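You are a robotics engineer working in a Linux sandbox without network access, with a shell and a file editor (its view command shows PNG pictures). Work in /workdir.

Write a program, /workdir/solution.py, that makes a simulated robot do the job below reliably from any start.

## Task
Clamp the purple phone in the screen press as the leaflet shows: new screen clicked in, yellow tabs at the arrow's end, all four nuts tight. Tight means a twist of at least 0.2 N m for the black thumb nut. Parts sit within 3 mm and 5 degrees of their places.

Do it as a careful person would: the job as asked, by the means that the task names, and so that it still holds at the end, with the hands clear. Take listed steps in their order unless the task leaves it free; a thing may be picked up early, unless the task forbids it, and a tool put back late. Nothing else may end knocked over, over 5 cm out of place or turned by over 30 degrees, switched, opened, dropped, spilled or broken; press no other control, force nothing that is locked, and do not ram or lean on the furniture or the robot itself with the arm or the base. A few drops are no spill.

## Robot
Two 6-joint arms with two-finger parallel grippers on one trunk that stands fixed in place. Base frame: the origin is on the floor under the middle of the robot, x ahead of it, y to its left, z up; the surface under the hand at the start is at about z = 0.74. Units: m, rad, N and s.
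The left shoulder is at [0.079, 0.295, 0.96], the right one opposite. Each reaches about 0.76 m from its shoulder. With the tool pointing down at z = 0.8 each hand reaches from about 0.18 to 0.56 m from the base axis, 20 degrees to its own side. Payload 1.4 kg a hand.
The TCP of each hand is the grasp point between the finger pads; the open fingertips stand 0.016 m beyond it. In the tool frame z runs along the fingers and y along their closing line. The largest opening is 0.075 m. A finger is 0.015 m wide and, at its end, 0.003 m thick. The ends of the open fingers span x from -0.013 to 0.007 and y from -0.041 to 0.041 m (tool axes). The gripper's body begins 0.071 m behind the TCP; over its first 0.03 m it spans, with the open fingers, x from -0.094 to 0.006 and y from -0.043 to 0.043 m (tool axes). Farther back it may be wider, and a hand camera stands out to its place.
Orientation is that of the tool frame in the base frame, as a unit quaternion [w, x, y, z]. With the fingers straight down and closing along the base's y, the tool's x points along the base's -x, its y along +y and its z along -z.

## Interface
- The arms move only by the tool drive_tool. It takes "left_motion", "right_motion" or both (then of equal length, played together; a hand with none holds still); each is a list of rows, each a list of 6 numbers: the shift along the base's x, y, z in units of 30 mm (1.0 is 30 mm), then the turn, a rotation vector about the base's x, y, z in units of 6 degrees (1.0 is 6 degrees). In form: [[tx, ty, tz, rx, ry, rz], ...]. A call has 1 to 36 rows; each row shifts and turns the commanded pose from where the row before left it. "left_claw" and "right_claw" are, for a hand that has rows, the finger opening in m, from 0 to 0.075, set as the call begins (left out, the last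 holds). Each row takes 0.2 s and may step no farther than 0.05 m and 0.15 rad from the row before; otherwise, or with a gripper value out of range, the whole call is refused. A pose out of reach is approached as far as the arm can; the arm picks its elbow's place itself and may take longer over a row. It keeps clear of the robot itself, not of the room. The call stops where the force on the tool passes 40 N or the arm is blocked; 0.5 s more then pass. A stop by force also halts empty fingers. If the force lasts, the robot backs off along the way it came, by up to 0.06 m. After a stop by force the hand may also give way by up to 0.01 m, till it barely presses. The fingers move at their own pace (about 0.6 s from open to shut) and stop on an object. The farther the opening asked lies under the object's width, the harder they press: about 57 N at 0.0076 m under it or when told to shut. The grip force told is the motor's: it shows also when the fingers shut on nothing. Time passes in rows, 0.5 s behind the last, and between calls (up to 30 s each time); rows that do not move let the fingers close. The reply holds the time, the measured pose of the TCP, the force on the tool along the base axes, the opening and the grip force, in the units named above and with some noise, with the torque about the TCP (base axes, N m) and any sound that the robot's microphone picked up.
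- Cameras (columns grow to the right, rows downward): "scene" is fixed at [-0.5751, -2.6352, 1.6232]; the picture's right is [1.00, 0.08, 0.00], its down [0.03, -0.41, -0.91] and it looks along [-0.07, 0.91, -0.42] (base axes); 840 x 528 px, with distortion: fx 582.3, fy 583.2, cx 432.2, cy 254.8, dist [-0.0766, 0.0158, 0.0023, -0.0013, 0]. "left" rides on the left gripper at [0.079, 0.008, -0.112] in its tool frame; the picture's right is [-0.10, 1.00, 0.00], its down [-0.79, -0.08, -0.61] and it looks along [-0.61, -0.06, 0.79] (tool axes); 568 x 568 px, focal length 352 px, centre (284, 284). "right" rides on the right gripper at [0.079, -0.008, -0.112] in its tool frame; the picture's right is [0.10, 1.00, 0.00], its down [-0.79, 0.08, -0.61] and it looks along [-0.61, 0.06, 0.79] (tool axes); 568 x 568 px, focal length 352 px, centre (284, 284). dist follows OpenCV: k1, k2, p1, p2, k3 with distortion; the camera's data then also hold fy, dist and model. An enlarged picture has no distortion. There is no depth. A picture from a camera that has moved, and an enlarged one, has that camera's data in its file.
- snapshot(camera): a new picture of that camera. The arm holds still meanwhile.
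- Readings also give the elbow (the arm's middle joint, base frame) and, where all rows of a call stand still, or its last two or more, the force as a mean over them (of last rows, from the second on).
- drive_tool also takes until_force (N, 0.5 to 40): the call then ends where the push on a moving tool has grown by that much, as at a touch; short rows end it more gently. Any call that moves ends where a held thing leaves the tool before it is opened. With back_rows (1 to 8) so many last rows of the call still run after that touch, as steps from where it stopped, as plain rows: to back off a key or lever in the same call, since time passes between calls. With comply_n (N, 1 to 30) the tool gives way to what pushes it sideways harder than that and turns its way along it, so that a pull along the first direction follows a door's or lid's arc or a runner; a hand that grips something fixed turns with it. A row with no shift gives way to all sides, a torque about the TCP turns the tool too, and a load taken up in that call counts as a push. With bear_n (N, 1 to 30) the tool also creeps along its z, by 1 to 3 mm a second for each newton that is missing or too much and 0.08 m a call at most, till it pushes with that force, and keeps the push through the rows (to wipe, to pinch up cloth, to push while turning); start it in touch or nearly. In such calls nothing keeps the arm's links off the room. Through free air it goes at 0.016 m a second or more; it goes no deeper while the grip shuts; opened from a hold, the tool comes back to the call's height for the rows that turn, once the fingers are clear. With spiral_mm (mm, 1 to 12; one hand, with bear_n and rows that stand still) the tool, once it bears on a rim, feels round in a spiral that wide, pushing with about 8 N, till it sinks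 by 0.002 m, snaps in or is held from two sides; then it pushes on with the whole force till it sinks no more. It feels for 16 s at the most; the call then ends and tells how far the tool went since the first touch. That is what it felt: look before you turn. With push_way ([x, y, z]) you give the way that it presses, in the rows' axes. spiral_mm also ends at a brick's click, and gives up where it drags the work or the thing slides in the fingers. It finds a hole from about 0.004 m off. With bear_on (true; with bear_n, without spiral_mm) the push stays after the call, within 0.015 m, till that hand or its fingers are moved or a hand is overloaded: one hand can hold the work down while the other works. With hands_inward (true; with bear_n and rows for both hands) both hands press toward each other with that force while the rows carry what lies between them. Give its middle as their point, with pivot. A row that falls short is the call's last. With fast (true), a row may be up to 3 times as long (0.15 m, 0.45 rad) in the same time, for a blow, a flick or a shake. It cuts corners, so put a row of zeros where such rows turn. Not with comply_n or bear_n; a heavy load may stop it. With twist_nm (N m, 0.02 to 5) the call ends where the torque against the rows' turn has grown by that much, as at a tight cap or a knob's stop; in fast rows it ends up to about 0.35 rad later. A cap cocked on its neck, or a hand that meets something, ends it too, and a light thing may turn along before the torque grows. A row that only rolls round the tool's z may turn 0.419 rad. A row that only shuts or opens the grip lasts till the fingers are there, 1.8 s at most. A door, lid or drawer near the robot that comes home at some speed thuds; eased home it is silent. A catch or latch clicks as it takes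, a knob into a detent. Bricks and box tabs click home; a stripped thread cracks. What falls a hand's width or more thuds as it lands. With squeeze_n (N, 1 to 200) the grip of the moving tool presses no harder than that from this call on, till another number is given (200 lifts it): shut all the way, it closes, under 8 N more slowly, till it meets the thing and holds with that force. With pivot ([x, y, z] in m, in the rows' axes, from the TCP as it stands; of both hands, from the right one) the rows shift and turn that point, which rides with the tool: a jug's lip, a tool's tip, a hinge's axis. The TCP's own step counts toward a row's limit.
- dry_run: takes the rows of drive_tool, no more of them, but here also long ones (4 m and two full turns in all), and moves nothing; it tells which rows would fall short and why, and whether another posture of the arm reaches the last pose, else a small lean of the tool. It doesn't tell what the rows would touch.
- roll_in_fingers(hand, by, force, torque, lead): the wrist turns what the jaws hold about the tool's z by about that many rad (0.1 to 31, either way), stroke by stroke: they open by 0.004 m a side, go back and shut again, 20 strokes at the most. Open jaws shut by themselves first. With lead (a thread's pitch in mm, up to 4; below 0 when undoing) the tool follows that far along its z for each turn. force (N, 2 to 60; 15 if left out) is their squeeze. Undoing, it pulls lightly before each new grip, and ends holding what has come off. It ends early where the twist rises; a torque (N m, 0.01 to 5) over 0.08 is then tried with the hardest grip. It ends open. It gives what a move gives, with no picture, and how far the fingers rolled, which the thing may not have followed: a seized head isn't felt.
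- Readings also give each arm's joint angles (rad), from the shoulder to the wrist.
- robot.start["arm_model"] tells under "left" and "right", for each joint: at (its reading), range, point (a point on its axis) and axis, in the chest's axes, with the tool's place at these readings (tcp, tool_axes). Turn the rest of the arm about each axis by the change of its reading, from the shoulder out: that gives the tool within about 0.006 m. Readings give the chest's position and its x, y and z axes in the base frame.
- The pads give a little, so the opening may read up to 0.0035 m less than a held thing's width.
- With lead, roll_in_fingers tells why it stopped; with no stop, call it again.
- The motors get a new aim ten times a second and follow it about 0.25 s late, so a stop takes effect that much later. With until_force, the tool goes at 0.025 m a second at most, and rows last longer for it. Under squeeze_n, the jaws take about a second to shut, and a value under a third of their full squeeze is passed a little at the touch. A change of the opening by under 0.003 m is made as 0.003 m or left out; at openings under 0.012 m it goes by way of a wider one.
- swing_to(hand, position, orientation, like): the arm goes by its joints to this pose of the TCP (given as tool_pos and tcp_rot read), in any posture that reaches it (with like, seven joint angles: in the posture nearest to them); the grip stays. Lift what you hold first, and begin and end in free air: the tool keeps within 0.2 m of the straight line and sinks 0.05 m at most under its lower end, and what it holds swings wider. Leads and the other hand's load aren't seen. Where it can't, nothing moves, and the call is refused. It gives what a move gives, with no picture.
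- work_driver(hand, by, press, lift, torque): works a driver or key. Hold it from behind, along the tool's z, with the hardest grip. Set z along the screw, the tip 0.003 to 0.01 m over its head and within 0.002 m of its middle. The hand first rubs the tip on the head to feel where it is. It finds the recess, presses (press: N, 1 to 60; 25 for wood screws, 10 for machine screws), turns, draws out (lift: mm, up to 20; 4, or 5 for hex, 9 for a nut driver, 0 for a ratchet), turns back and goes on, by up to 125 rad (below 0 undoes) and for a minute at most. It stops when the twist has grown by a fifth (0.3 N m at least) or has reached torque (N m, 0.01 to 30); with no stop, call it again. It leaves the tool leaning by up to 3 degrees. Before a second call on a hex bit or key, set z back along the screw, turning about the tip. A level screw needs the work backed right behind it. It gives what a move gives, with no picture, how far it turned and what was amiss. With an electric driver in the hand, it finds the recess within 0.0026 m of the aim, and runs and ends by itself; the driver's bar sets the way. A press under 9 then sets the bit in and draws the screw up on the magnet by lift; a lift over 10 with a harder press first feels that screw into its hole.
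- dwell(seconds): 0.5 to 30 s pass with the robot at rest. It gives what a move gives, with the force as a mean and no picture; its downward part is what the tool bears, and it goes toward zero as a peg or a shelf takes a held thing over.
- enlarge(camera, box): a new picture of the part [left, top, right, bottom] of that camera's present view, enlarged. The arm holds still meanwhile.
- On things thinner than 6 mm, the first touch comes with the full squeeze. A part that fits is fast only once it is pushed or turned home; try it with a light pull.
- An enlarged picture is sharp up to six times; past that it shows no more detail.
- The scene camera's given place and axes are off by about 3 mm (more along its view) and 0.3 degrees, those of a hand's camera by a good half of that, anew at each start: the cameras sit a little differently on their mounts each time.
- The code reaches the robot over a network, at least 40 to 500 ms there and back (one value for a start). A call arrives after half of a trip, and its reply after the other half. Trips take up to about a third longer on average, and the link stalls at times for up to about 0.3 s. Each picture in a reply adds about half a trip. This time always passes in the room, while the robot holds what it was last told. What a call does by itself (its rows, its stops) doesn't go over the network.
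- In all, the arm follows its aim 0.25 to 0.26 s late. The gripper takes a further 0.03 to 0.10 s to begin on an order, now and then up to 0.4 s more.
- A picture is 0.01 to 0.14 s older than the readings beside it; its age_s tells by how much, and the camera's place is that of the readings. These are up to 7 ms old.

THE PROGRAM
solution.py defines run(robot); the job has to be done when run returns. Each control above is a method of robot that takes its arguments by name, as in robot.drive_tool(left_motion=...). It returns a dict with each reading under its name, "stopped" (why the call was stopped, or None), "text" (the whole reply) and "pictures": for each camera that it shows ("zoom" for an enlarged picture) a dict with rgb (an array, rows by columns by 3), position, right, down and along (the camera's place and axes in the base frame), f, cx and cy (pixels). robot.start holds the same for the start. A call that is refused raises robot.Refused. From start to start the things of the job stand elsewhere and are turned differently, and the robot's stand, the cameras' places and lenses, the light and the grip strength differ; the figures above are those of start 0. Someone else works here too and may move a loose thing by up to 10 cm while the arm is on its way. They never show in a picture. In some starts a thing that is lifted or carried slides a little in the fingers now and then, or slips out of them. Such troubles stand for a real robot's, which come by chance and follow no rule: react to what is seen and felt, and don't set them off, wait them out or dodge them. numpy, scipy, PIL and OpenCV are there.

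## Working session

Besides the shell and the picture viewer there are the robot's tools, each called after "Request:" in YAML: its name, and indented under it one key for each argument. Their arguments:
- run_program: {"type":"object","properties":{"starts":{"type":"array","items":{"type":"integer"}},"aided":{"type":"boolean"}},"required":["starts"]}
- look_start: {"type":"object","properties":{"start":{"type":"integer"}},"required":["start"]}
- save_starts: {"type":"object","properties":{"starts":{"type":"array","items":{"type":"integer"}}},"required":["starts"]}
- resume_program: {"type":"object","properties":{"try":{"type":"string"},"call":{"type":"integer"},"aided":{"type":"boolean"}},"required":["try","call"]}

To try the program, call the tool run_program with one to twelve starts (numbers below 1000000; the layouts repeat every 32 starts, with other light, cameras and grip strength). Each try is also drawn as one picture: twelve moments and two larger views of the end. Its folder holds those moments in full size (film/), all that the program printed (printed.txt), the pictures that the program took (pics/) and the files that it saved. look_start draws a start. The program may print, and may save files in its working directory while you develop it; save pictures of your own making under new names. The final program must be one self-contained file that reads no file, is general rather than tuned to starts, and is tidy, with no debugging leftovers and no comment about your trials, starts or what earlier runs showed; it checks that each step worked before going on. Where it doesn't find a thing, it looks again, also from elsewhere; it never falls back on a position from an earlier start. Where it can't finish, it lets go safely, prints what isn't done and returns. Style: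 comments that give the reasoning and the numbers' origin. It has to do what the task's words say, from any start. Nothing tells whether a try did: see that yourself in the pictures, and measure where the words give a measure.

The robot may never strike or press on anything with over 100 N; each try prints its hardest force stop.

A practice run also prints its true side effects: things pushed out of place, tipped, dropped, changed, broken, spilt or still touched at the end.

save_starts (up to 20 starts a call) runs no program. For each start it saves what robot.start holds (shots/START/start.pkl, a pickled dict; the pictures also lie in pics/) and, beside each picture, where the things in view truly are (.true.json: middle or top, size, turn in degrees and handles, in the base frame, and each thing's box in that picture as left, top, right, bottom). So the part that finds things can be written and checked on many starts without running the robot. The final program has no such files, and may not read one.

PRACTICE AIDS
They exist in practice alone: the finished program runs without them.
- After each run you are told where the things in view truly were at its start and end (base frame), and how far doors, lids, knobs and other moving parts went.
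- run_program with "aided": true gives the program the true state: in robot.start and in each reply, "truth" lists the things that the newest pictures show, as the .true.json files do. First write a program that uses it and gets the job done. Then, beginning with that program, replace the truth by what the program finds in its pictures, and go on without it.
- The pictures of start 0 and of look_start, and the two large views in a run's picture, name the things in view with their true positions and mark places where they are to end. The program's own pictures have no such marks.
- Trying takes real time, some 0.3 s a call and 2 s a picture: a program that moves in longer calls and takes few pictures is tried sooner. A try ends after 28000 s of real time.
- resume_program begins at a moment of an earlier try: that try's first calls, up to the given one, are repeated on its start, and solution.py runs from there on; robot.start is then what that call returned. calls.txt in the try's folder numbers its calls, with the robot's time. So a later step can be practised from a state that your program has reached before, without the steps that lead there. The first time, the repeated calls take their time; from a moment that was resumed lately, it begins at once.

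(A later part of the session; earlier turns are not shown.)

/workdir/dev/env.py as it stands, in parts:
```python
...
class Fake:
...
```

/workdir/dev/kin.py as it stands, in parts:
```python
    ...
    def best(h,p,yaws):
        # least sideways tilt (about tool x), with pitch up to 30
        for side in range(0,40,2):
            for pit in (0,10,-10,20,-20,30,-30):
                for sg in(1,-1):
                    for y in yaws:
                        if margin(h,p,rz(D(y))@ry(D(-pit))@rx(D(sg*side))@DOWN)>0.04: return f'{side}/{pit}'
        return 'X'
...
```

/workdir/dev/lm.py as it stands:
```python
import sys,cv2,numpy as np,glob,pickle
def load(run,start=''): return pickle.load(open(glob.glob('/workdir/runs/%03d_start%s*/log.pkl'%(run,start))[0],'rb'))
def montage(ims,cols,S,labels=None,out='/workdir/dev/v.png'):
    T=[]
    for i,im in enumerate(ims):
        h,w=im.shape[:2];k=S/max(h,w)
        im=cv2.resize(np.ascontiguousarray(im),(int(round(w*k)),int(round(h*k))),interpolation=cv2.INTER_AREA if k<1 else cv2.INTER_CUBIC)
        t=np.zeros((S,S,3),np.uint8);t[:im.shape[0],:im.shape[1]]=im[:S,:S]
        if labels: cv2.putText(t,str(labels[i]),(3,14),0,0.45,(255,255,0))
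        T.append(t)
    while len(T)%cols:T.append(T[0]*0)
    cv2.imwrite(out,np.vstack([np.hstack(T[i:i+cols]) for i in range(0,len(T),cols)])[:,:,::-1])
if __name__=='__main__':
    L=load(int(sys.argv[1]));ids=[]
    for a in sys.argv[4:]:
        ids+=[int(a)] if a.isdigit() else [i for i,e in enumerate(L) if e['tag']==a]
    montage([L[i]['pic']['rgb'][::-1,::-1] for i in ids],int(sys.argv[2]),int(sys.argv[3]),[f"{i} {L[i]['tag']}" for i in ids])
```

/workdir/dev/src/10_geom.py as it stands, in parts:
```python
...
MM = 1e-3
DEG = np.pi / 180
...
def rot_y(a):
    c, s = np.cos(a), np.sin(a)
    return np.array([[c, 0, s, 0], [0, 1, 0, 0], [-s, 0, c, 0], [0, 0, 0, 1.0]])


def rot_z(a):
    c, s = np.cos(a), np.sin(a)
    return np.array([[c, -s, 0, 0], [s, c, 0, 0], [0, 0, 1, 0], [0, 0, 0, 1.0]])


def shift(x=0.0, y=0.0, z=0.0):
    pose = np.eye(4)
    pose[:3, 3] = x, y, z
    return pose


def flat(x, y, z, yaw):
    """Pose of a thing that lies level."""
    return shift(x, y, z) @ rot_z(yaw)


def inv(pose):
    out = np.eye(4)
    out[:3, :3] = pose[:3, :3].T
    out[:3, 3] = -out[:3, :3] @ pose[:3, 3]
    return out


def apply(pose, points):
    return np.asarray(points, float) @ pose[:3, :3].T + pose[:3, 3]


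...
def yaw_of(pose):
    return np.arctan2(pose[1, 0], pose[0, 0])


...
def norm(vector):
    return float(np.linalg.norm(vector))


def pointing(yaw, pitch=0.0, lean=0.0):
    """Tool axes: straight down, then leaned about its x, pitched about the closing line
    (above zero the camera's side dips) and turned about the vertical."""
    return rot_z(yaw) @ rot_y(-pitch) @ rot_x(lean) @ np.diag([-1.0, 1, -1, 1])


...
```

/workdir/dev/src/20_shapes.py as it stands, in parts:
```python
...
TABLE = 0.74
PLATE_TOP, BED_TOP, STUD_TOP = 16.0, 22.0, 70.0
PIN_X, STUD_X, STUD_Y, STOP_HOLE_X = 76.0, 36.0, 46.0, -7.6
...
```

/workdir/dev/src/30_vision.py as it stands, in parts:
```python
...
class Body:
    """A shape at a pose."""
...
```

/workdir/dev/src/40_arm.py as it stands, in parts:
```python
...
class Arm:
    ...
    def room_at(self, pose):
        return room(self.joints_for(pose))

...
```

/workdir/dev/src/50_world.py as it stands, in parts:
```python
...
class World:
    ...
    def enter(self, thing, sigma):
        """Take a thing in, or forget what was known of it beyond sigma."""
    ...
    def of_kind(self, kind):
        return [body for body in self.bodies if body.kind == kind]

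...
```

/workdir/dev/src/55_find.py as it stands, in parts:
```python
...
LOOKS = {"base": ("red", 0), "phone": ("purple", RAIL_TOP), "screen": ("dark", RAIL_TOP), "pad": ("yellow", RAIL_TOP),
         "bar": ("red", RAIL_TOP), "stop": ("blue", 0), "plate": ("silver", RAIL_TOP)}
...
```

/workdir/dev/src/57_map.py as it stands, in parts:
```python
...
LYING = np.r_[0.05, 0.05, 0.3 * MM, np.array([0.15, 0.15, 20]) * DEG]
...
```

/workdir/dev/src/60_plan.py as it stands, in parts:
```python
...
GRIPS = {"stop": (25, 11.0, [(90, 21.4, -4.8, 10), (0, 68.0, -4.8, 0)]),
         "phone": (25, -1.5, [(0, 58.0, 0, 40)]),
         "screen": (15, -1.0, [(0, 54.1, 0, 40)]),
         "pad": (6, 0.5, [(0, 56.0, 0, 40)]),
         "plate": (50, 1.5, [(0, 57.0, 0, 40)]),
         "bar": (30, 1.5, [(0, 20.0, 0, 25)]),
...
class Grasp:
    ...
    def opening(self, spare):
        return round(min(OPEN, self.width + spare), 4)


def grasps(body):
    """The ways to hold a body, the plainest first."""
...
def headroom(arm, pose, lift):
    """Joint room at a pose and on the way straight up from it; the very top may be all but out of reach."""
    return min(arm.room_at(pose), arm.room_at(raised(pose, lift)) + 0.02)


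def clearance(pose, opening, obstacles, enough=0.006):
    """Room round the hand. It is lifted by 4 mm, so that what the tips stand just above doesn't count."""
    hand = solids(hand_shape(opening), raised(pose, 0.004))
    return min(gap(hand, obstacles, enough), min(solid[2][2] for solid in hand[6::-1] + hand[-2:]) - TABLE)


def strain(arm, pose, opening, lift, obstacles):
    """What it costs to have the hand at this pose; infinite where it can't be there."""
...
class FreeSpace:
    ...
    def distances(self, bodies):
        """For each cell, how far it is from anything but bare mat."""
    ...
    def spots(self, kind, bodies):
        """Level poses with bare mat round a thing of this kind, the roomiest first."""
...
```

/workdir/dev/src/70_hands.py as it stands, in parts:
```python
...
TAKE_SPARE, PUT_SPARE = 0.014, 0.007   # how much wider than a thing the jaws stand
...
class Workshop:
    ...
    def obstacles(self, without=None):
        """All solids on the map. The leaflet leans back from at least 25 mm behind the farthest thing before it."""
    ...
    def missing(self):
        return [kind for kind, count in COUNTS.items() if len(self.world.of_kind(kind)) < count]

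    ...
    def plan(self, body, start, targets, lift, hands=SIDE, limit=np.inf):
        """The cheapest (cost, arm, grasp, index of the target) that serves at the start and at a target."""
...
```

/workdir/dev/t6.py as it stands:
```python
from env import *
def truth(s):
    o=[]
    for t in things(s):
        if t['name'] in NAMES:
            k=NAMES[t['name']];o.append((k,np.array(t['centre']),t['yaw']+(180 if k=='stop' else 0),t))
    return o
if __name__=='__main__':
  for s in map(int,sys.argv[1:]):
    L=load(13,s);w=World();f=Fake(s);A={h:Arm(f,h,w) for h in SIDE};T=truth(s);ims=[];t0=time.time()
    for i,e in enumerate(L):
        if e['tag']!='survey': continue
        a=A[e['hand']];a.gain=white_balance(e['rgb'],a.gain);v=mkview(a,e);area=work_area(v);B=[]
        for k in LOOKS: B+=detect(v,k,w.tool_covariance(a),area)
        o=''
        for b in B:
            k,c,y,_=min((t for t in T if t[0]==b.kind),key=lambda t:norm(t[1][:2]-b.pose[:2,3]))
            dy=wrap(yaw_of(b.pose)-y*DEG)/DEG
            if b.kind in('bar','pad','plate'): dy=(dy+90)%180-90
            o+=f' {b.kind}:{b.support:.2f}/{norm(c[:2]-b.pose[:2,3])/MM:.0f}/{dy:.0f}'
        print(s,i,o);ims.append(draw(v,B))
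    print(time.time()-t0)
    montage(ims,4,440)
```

View /workdir/dev/v1.png

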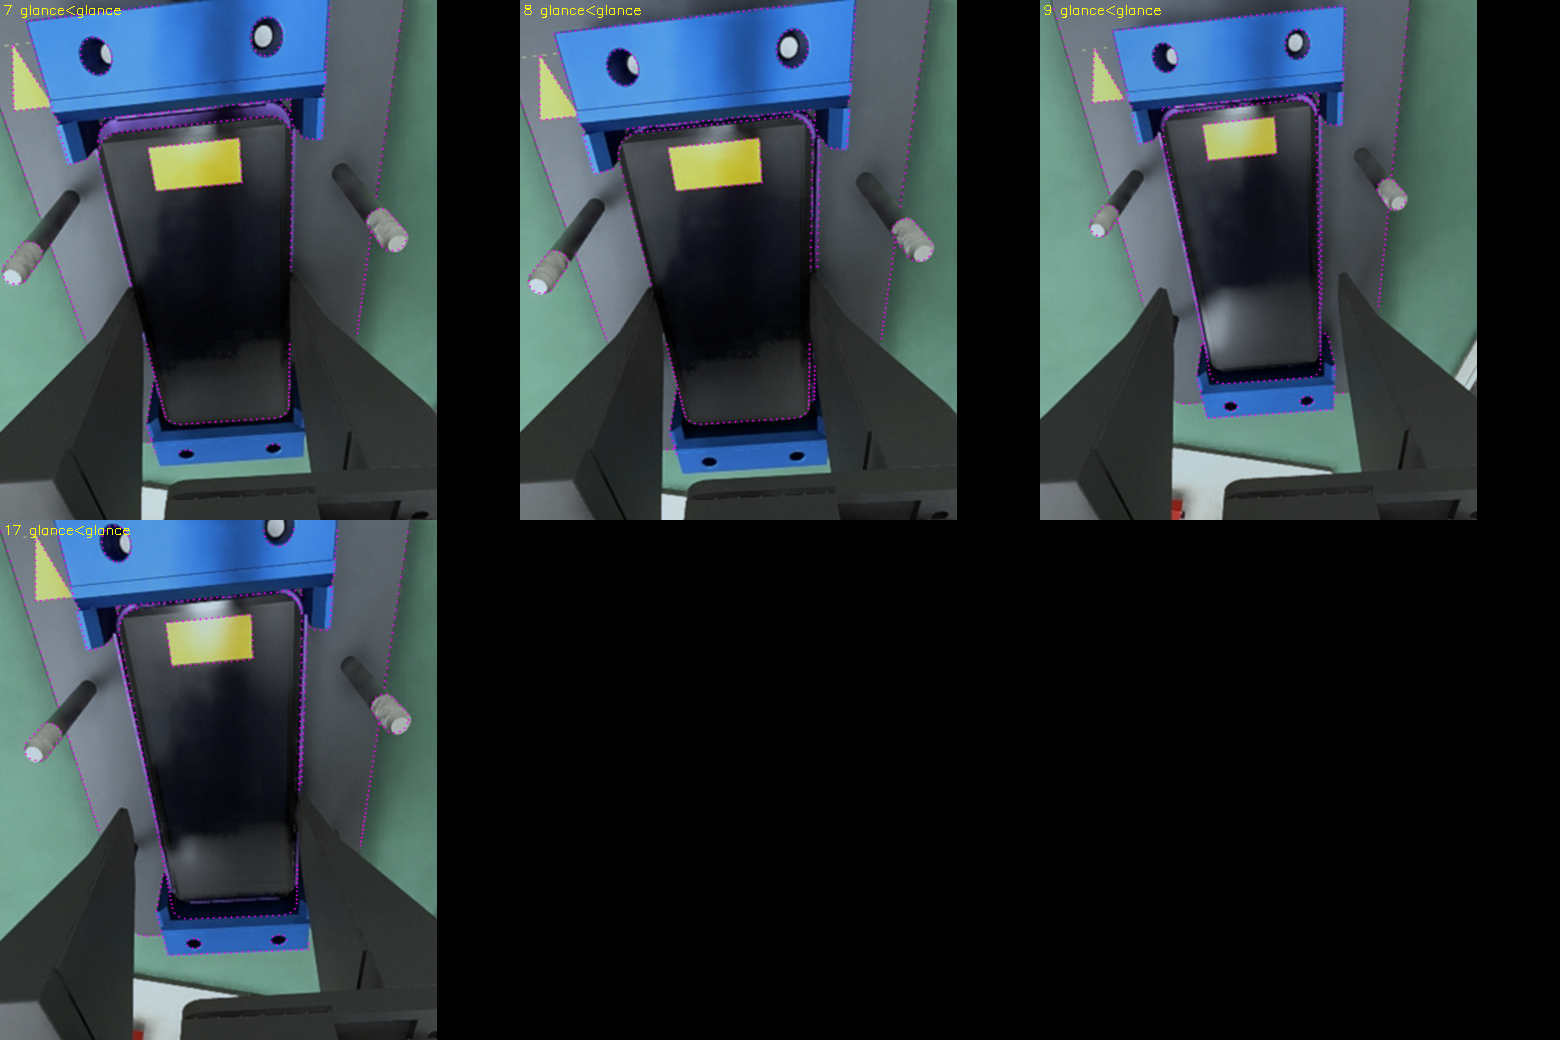

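View /workdir/dev/v.png

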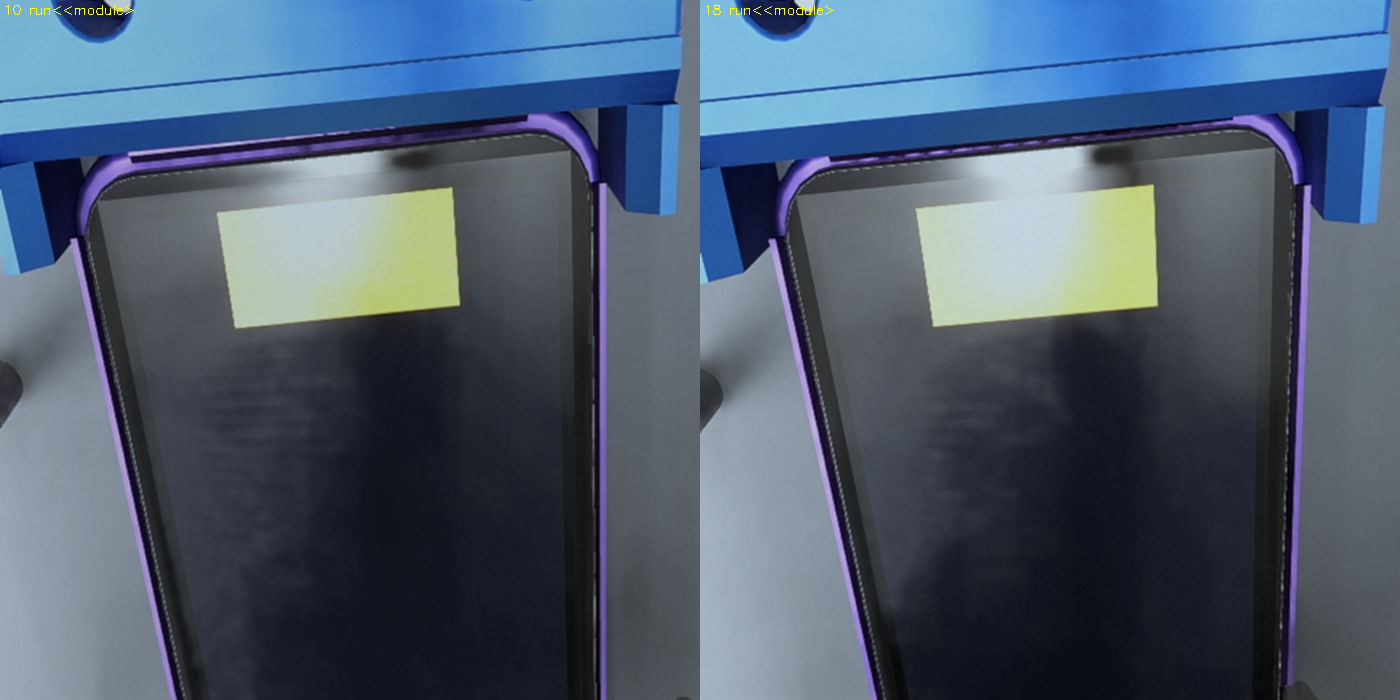

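```bash
cd /workdir/dev; cat > truthworld.py <<'E'
from env import *
from t6 import truth
HEIGHT=dict(base=70,stop=26,phone=8,screen=3,pad=8,plate=10,bar=10,nut=17)
def truth_world(s,cls=None):
    w=(cls or Workshop)(Fake(s));T=truth(s)
    for k,c,y,t in T:
        if k=='nut':
            p=shift(*c)@rot_z(y*DEG)@rot_y(t['tilt']*DEG)@shift(z=-.0085)
        else: p=flat(c[0],c[1],TABLE+LOOKS[k][1]*MM,y*DEG)
        w.world.enter(Body(k,p),LYING)
    P=w.free.points;bare=P[...,0]>w.edge+.01
    rests=[w.world.of_kind('screen')[0].pose]
    bars=w.world.of_kind('bar');pl=w.world.of_kind('plate')[0]
    far=min(bars,key=lambda b:norm((b.pose-pl.pose)[:3,3]));near=max(bars,key=lambda b:norm((b.pose-pl.pose)[:3,3]))
    r=far.pose.copy();r[:3,3]+=(near.pose-far.pose)[:3,3]*15/55;rests.append(r)
    for r in rests:
        l=apply(inv(r),P);bare&=~((abs(l[...,0])<.11)&(abs(l[...,1])<.135))
    w.free.bare=bare;w.rests=rests
    return w
if __name__=='__main__':
    for s in range(32):
        w=truth_world(s);print(s,round(w.edge,3),w.missing(),[round(t[3]['tilt']) for t in truth(s) if t[0]=='nut'],w.world.of_kind('base')[0].pose[:2,3].round(2),'maxfree',w.free.distances(w.world.bodies).max().round(3))
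    a=w.arms['left'];p=shift(.4,.3,.8)@pointing(0);o=w.obstacles()
    for f in (lambda:a.room_at(p),lambda:clearance(p,.05,o),lambda:w.free.spots('bar',w.world.bodies),lambda:grasps(w.world.of_kind('plate')[0])):
        t=time.time();[f() for _ in range(3)];print((time.time()-t)/3)
E
python3 truthworld.py
```

```text
0 0.221 [] [0, 0, 0, 0] [0.52 0.17] maxfree 0.08
1 0.288 [] [0, 0, 0, 0] [0.58 0.25] maxfree 0.097
2 0.214 [] [48, 0, 0, 0] [0.49 0.19] maxfree 0.085
3 0.224 [] [0, 0, 0, 90] [0.49 0.17] maxfree 0.07
4 0.24 ['nut'] [0, 48, 0] [0.5  0.12] maxfree 0.065
5 0.23 [] [0, 0, 0, 29] [0.5 0.2] maxfree 0.08
6 0.22 [] [28, 0, 0, 0] [0.45 0.19] maxfree 0.089
7 0.291 [] [0, 0, 0, 0] [0.56 0.1 ] maxfree 0.059
8 0.169 ['nut'] [0, 90, 0] [0.41 0.25] maxfree 0.12
9 0.16 [] [0, 0, 0, 0] [0.42 0.18] maxfree 0.095
10 0.164 [] [0, 0, 0, 0] [0.44 0.28] maxfree 0.14
11 0.244 ['nut'] [0, 0, 0] [0.53 0.21] maxfree 0.073
12 0.217 [] [0, 0, 0, 0] [0.5  0.14] maxfree 0.067
13 0.286 [] [0, 0, 0, 90] [0.56 0.18] maxfree 0.066
14 0.223 [] [0, 0, 0, 0] [0.47 0.28] maxfree 0.119
15 0.199 [] [0, 0, 0, 0] [0.46 0.25] maxfree 0.11
16 0.234 [] [0, 0, 90, 0] [0.52 0.07] maxfree 0.071
17 0.221 [] [0, 0, 90, 0] [0.51 0.19] maxfree 0.1
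18 0.24 [] [0, 90, 0, 0] [0.47 0.03] maxfree 0.092
19 0.289 [] [0, 0, 0, 0] [0.55 0.3 ] maxfree 0.13
20 0.177 ['nut'] [0, 0, 0] [0.45 0.15] maxfree 0.065
21 0.326 [] [0, 0, 0, 0] [0.56 0.23] maxfree 0.1
22 0.224 [] [0, 0, 0, 0] [0.54 0.24] maxfree 0.1
23 0.279 [] [0, 0, 0, 90] [0.54 0.09] maxfree 0.073
24 0.21 [] [0, 0, 0, 0] [0.51 0.17] maxfree 0.085
25 0.282 [] [0, 0, 0, 0] [0.56 0.3 ] maxfree 0.13
26 0.327 [] [0, 0, 0, 0] [0.56 0.1 ] maxfree 0.06
27 0.234 [] [0, 0, 0, 0] [0.52 0.2 ] maxfree 0.085
28 0.281 [] [0, 0, 0, 0] [0.57 0.14] maxfree 0.07
29 0.318 [] [0, 0, 0, 0] [0.56 0.18] maxfree 0.085
30 0.33 [] [0, 0, 0, 0] [0.6  0.06] maxfree 0.06
31 0.219 [] [0, 0, 0, 0] [0.5  0.24] maxfree 0.095
0.0001900196075439453
0.0008453528086344401
0.3005242347717285
0.02033090591430664
```

```bash
cd /workdir/dev; cat > t14.py <<'E'
from truthworld import *
def describe(g):
    R = g.pose[:3, :3]
    return f'p{np.arctan2(-R[2,0],-R[2,2])/DEG:.0f}l{np.arcsin(R[2,1])/DEG:.0f}o{norm(apply(g.pose,[0,0,.016])[:2])/MM:.0f}'
def best_at(w,body,poses,spare,lift):
    obs=w.obstacles(body);best=(np.inf,None,None)
    for g in grasps(Body(body.kind,poses[0])):
        if g.cost>=best[0]: break
        for a in w.arms.values():
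            for p in poses:
                c=g.cost+strain(a,p@g.pose,g.opening(spare),lift,obs)
                if c<best[0]: best=(c,a,g)
    return 'X' if best[1] is None else f'{best[1].hand[0]}{best[0]:.1f}'
for s in (map(int,sys.argv[1:]) if sys.argv[1:] else range(32)):
    w=truth_world(s);base=w.world.of_kind('base')[0];o=f'{s:2d}'
    seats={'stop':[flat(-k*(PIN_X+STOP_HOLE_X)*MM,0,PLATE_TOP*MM,(k<0)*np.pi) for k in (1,-1)],'phone':[shift(z=.022)],'screen':[shift(z=.0315)],
      'pad':[flat(0,0,.031,a) for a in (0,np.pi)],'plate':[flat(0,0,.039,a) for a in (0,np.pi)],'bar':[flat(x,0,.049,a) for x in(-.036,.036) for a in (np.pi/2,-np.pi/2)]}
    lifts=dict(stop=.015,phone=.023,screen=.014,pad=.014,plate=.008,bar=.024)
    for k in seats:
        for b in w.world.of_kind(k):
            T=[base.pose@p for p in seats[k]]
            c,a,g,i=w.plan(b,b.pose,T,lifts[k])
            if a: o+=f' {k[:3]}:{a.hand[0]}{c:.1f}'
            else:
                o+=f' {k[:3]}:[{best_at(w,b,[b.pose],TAKE_SPARE,.02)},{best_at(w,b,T,PUT_SPARE,lifts[k])}]';i=0
            b.pose=T[i];seats[k]=[p for p in seats[k] if norm(apply(base.pose@p,[0,0,0])-b.pose[:3,3])>.01]
    print(o,flush=True)
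E
time python3 t14.py
```

```text
 0 sto:l0.0 sto:l1.2 pho:l0.7 scr:l0.6 pad:l0.6 pla:[r0.3,l0.0] bar:l2.7 bar:l1.3
 1 sto:l1.3 sto:l0.7 pho:l1.3 scr:l1.6 pad:l2.6 pla:[r2.0,l0.0] bar:l3.0 bar:l1.0
 2 sto:l0.0 sto:l2.2 pho:l0.7 scr:l0.6 pad:l1.6 pla:[r0.7,l0.0] bar:l2.7 bar:l1.3
 3 sto:l0.0 sto:l0.5 pho:l0.7 scr:l0.6 pad:l1.0 pla:[r0.8,l0.0] bar:l2.7 bar:l2.0
 4 sto:l0.0 sto:r1.6 pho:l0.7 scr:l0.6 pad:l0.6 pla:r3.0 bar:r2.2 bar:l2.3
 5 sto:l0.0 sto:l0.5 pho:l0.7 scr:l0.6 pad:l0.6 pla:r5.1 bar:l2.7 bar:l1.3
 6 sto:l0.0 sto:l3.0 pho:l0.7 scr:l0.6 pad:l0.6 pla:r4.2 bar:l2.1 bar:l1.3
 7 sto:l0.7 sto:r2.9 pho:l1.6 scr:l2.0 pad:l2.6 pla:[r4.3,l1.9] bar:r2.7 bar:l3.6
 8 sto:l0.0 sto:l0.0 pho:l0.7 scr:l0.6 pad:l0.6 pla:l1.3 bar:l0.0 bar:l0.0
 9 sto:l0.0 sto:r1.3 pho:l0.7 scr:l0.6 pad:l0.6 pla:r2.7 bar:l1.3 bar:l0.5
10 sto:l0.0 sto:l0.0 pho:[l0.0,l0.7] scr:l2.6 pad:l1.0 pla:l1.1 bar:l0.0 bar:l0.0
11 sto:l0.4 sto:l0.7 pho:l0.7 scr:l0.6 pad:l0.6 pla:l9.6 bar:l2.7 bar:l1.5
12 sto:l0.0 sto:l1.3 pho:l0.7 scr:l0.6 pad:l0.6 pla:[r0.0,l0.0] bar:r2.5 bar:l2.4
13 sto:l0.7 sto:l1.2 pho:l0.7 scr:l0.6 pad:l1.7 pla:r9.8 bar:l7.9 bar:l2.7
14 sto:l0.0 sto:l0.0 pho:l0.7 scr:l0.6 pad:l1.1 pla:l1.2 bar:l0.0 bar:l0.0
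15 sto:l0.0 sto:l0.0 pho:l5.0 scr:l1.8 pad:l0.6 pla:l1.6 bar:l0.0 bar:l0.0
16 sto:l0.7 sto:l1.2 pho:l0.7 scr:l0.6 pad:l0.6 pla:r2.1 bar:r2.0 bar:l2.7
17 sto:l0.3 sto:l0.0 pho:l0.7 scr:l0.6 pad:l0.6 pla:r5.7 bar:l2.0 bar:l0.7
18 sto:l0.0 sto:l1.3 pho:l0.7 scr:l0.9 pad:l0.9 pla:r1.3 bar:r0.2 bar:r1.9
19 sto:l0.7 sto:l0.7 pho:l0.7 scr:l1.0 pad:l2.9 pla:l11.3 bar:l2.0 bar:l0.7
20 sto:l0.0 sto:l0.7 pho:l0.7 scr:l0.6 pad:l0.6 pla:r3.9 bar:r2.0 bar:l1.3
21 sto:l1.3 sto:l1.5 pho:l0.7 scr:l1.4 pad:[X,l0.6] pla:[X,l0.0] bar:l8.0 bar:l2.5
22 sto:l0.7 sto:l1.5 pho:l0.7 scr:l0.6 pad:l2.8 pla:l4.0 bar:l1.6 bar:l0.7
23 sto:l0.0 sto:l4.1 pho:l1.3 scr:l1.6 pad:l2.3 pla:r5.8 bar:r2.7 bar:[r0.0,l6.7]
24 sto:l1.3 sto:l2.2 pho:[l0.0,l0.7] scr:[l0.0,l0.6] pad:l0.6 pla:l6.6 bar:l2.0 bar:l0.9
25 sto:l0.7 sto:l1.2 pho:l0.7 scr:l1.0 pad:l8.6 pla:l8.5 bar:l1.6 bar:l0.9
26 sto:l1.3 sto:l1.9 pho:l2.0 scr:l1.7 pad:[X,l1.8] pla:[X,l1.2] bar:r3.6 bar:l8.4
27 sto:l0.0 sto:l0.7 pho:l0.7 scr:l0.6 pad:l0.6 pla:l7.3 bar:l2.0 bar:l1.2
28 sto:l1.5 sto:r3.7 pho:l2.0 scr:l1.6 pad:l1.7 pla:[r1.4,l1.1] bar:l3.4 bar:l2.6
29 sto:l0.0 sto:l4.1 pho:[l0.0,l0.8] scr:[l1.7,l1.2] pad:[X,l1.2] pla:[X,l0.9] bar:[r4.0,l0.0] bar:l7.3
30 sto:l0.0 sto:[l0.0,X] pho:l2.7 scr:l2.3 pad:[X,l2.3] pla:[X,l2.0] bar:r7.9 bar:[r0.0,X]
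31 sto:l0.0 sto:l1.5 pho:l0.7 scr:l0.6 pad:l1.6 pla:l3.1 bar:l1.3 bar:l0.0
real	0m37.784s
user	0m41.548s
sys	0m0.254s
```

```bash
cd /workdir/dev; cat > t15.py <<'E'
from truthworld import *
def explore(w,body,pose,ways,low,spare,lift,leans,skews):
    obs=w.obstacles(body);out=[]
    for lean,skew in product(leans,skews):
        best=(-9,None)
        for (turn,width,centre,far),flip,pitch,sl,ss in product(ways,(0,180),range(-40,71,10),{lean,-lean},{skew,-skew}):
            h=low+5*abs(np.sin(pitch*DEG))
            for off in {-far,0,far}:
                g=shift(centre*MM)@rot_z((turn+flip)*DEG)@shift(off*MM,0,h*MM)@rot_z(ss*DEG)@pointing(0,pitch*DEG,sl*DEG)@shift(z=-.016)
                for a in w.arms.values():
                    r=headroom(a,pose@g,lift)
                    if r>best[0] and clearance(pose@g,min(.075,width*MM+spare),obs)>.002: best=(r,f'{a.hand[0]}t{turn}p{pitch}o{off}')
        out.append(f'l{lean}s{skew}:{best[0]:.2f}{best[1]}')
    return ' '.join(out)
for s in (19,21,25,26,29,30,7):
    w=truth_world(s)
    for k in ('pad','plate'):
        b=w.world.of_kind(k)[0]
        print(s,k,b.pose[:2,3],round(yaw_of(b.pose)/DEG),explore(w,b,b.pose,GRIPS[k][2],1,.018,.012,(0,4,8,12),(0,)),explore(w,b,b.pose,GRIPS[k][2],1,.018,.012,(0,4),(20,)))
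w=truth_world(30);base=w.world.of_kind('base')[0];b=w.world.of_kind('stop')[0];print(base.pose[:2,3],yaw_of(base.pose)/DEG)
for k in (1,-1):
    p=base.pose@flat(-k*(PIN_X+STOP_HOLE_X)*MM,0,PLATE_TOP*MM,(k<0)*np.pi)
    print(p[:2,3],explore(w,b,p,GRIPS['stop'][2],11,.007,.015,(0,4,12,20),(0,)))
b=w.world.of_kind('bar')[0]
for x in (-.036,.036):
    p=base.pose@flat(x,0,.049,np.pi/2);print(p[:2,3],explore(w,b,p,GRIPS['bar'][2],1.5,.007,.024,(0,4,12,20),(0,)))
E
time python3 t15.py
```

```text
19 pad [0.58 0.54] -102 l0s0:0.27lt0p50o40 l4s0:0.38lt0p50o40 l8s0:0.45lt0p40o0 l12s0:0.55lt0p40o0 l0s20:0.70lt0p50o0 l4s20:0.90lt0p50o-40
19 plate [0.6  0.01] -91 l0s0:0.02rt0p50o-40 l4s0:0.14rt0p50o-40 l8s0:0.26rt0p50o-40 l12s0:0.38rt0p50o-40 l0s20:0.39rt0p50o-40 l4s20:0.48rt0p50o-40
21 pad [0.64 0.53] -84 l0s0:-0.39lt0p50o40 l4s0:-0.24lt0p50o0 l8s0:-0.10lt0p50o0 l12s0:0.03lt0p50o0 l0s20:0.06lt0p-40o40 l4s20:0.16lt0p50o-40
21 plate [ 0.65 -0.04] -88 l0s0:-0.34lt0p-40o40 l4s0:-0.21lt0p-40o40 l8s0:-0.09lt0p-40o40 l12s0:0.02rt0p50o-40 l0s20:0.04rt0p50o-40 l4s20:0.15rt0p50o-40
25 pad [0.59 0.56] -89 l0s0:0.02lt0p-40o0 l4s0:0.16lt0p50o0 l8s0:0.24lt0p40o-40 l12s0:0.36lt0p40o-40 l0s20:0.34lt0p50o40 l4s20:0.51lt0p50o0
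25 plate [0.6  0.03] -88 l0s0:-0.00lt0p-40o0 l4s0:0.12lt0p50o0 l8s0:0.16lt0p50o40 l12s0:0.26lt0p50o40 l0s20:0.36lt0p50o0 l4s20:0.44lt0p50o0
26 pad [0.63 0.43] -80 l0s0:-0.35lt0p30o40 l4s0:-0.21lt0p30o40 l8s0:-0.08lt0p30o40 l12s0:0.04lt0p40o40 l0s20:0.07lt0p50o40 l4s20:0.20lt0p50o40
26 plate [ 0.64 -0.13] -90 l0s0:-0.29rt0p50o40 l4s0:-0.15rt0p50o0 l8s0:-0.01rt0p50o0 l12s0:0.12rt0p50o0 l0s20:0.14rt0p50o0 l4s20:0.25rt0p50o-40
29 pad [0.64 0.52] -97 l0s0:-0.06lt0p50o-40 l4s0:0.07lt0p50o-40 l8s0:0.19lt0p50o-40 l12s0:0.31lt0p50o-40 l0s20:0.32lt0p50o-40 l4s20:0.42lt0p50o-40
29 plate [ 0.66 -0.03] -94 l0s0:-0.32rt0p50o-40 l4s0:-0.18rt0p50o-40 l8s0:-0.06rt0p50o-40 l12s0:0.06rt0p50o-40 l0s20:0.07rt0p50o-40 l4s20:0.16rt0p50o-40
30 pad [0.64 0.36] -83 l0s0:-0.38lt0p20o40 l4s0:-0.25lt0p20o40 l8s0:-0.12lt0p30o40 l12s0:0.01lt0p30o40 l0s20:0.02lt0p50o40 l4s20:0.15lt0p50o40
30 plate [ 0.66 -0.21] -95 l0s0:-0.33rt0p50o40 l4s0:-0.18rt0p50o40 l8s0:-0.04rt0p50o40 l12s0:0.08rt0p50o40 l0s20:0.11rt0p50o0 l4s20:0.22rt0p50o0
7 pad [0.57 0.41] -69 l0s0:0.12lt0p40o40 l4s0:0.25lt0p50o40 l8s0:0.39lt0p50o40 l12s0:0.53lt0p50o40 l0s20:0.57lt0p50o40 l4s20:0.70lt0p50o40
7 plate [ 0.59 -0.18] -90 l0s0:0.05rt0p50o40 l4s0:0.19rt0p50o40 l8s0:0.33rt0p50o40 l12s0:0.44rt0p50o0 l0s20:0.49rt0p50o40 l4s20:0.61rt0p50o40
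[0.6  0.06] -4.0
[0.53 0.06] l0s0:1.16lt0p50o0 l4s0:1.13lt0p50o0 l12s0:1.07lt0p50o0 l20s0:1.09lt0p40o0
[0.67 0.05] l0s0:-0.30lt0p30o0 l4s0:-0.26lt0p30o0 l12s0:-0.20lt0p30o0 l20s0:0.33lt0p50o0
[0.56 0.06] l0s0:0.32rt0p60o-25 l4s0:0.44rt0p60o-25 l12s0:0.60lt0p60o25 l20s0:0.79lt0p50o-25
[0.64 0.05] l0s0:-0.14rt0p60o-25 l4s0:-0.03rt0p60o-25 l12s0:0.18rt0p60o-25 l20s0:0.36lt0p60o-25
real	0m9.480s
user	0m10.522s
sys	0m0.104s
```

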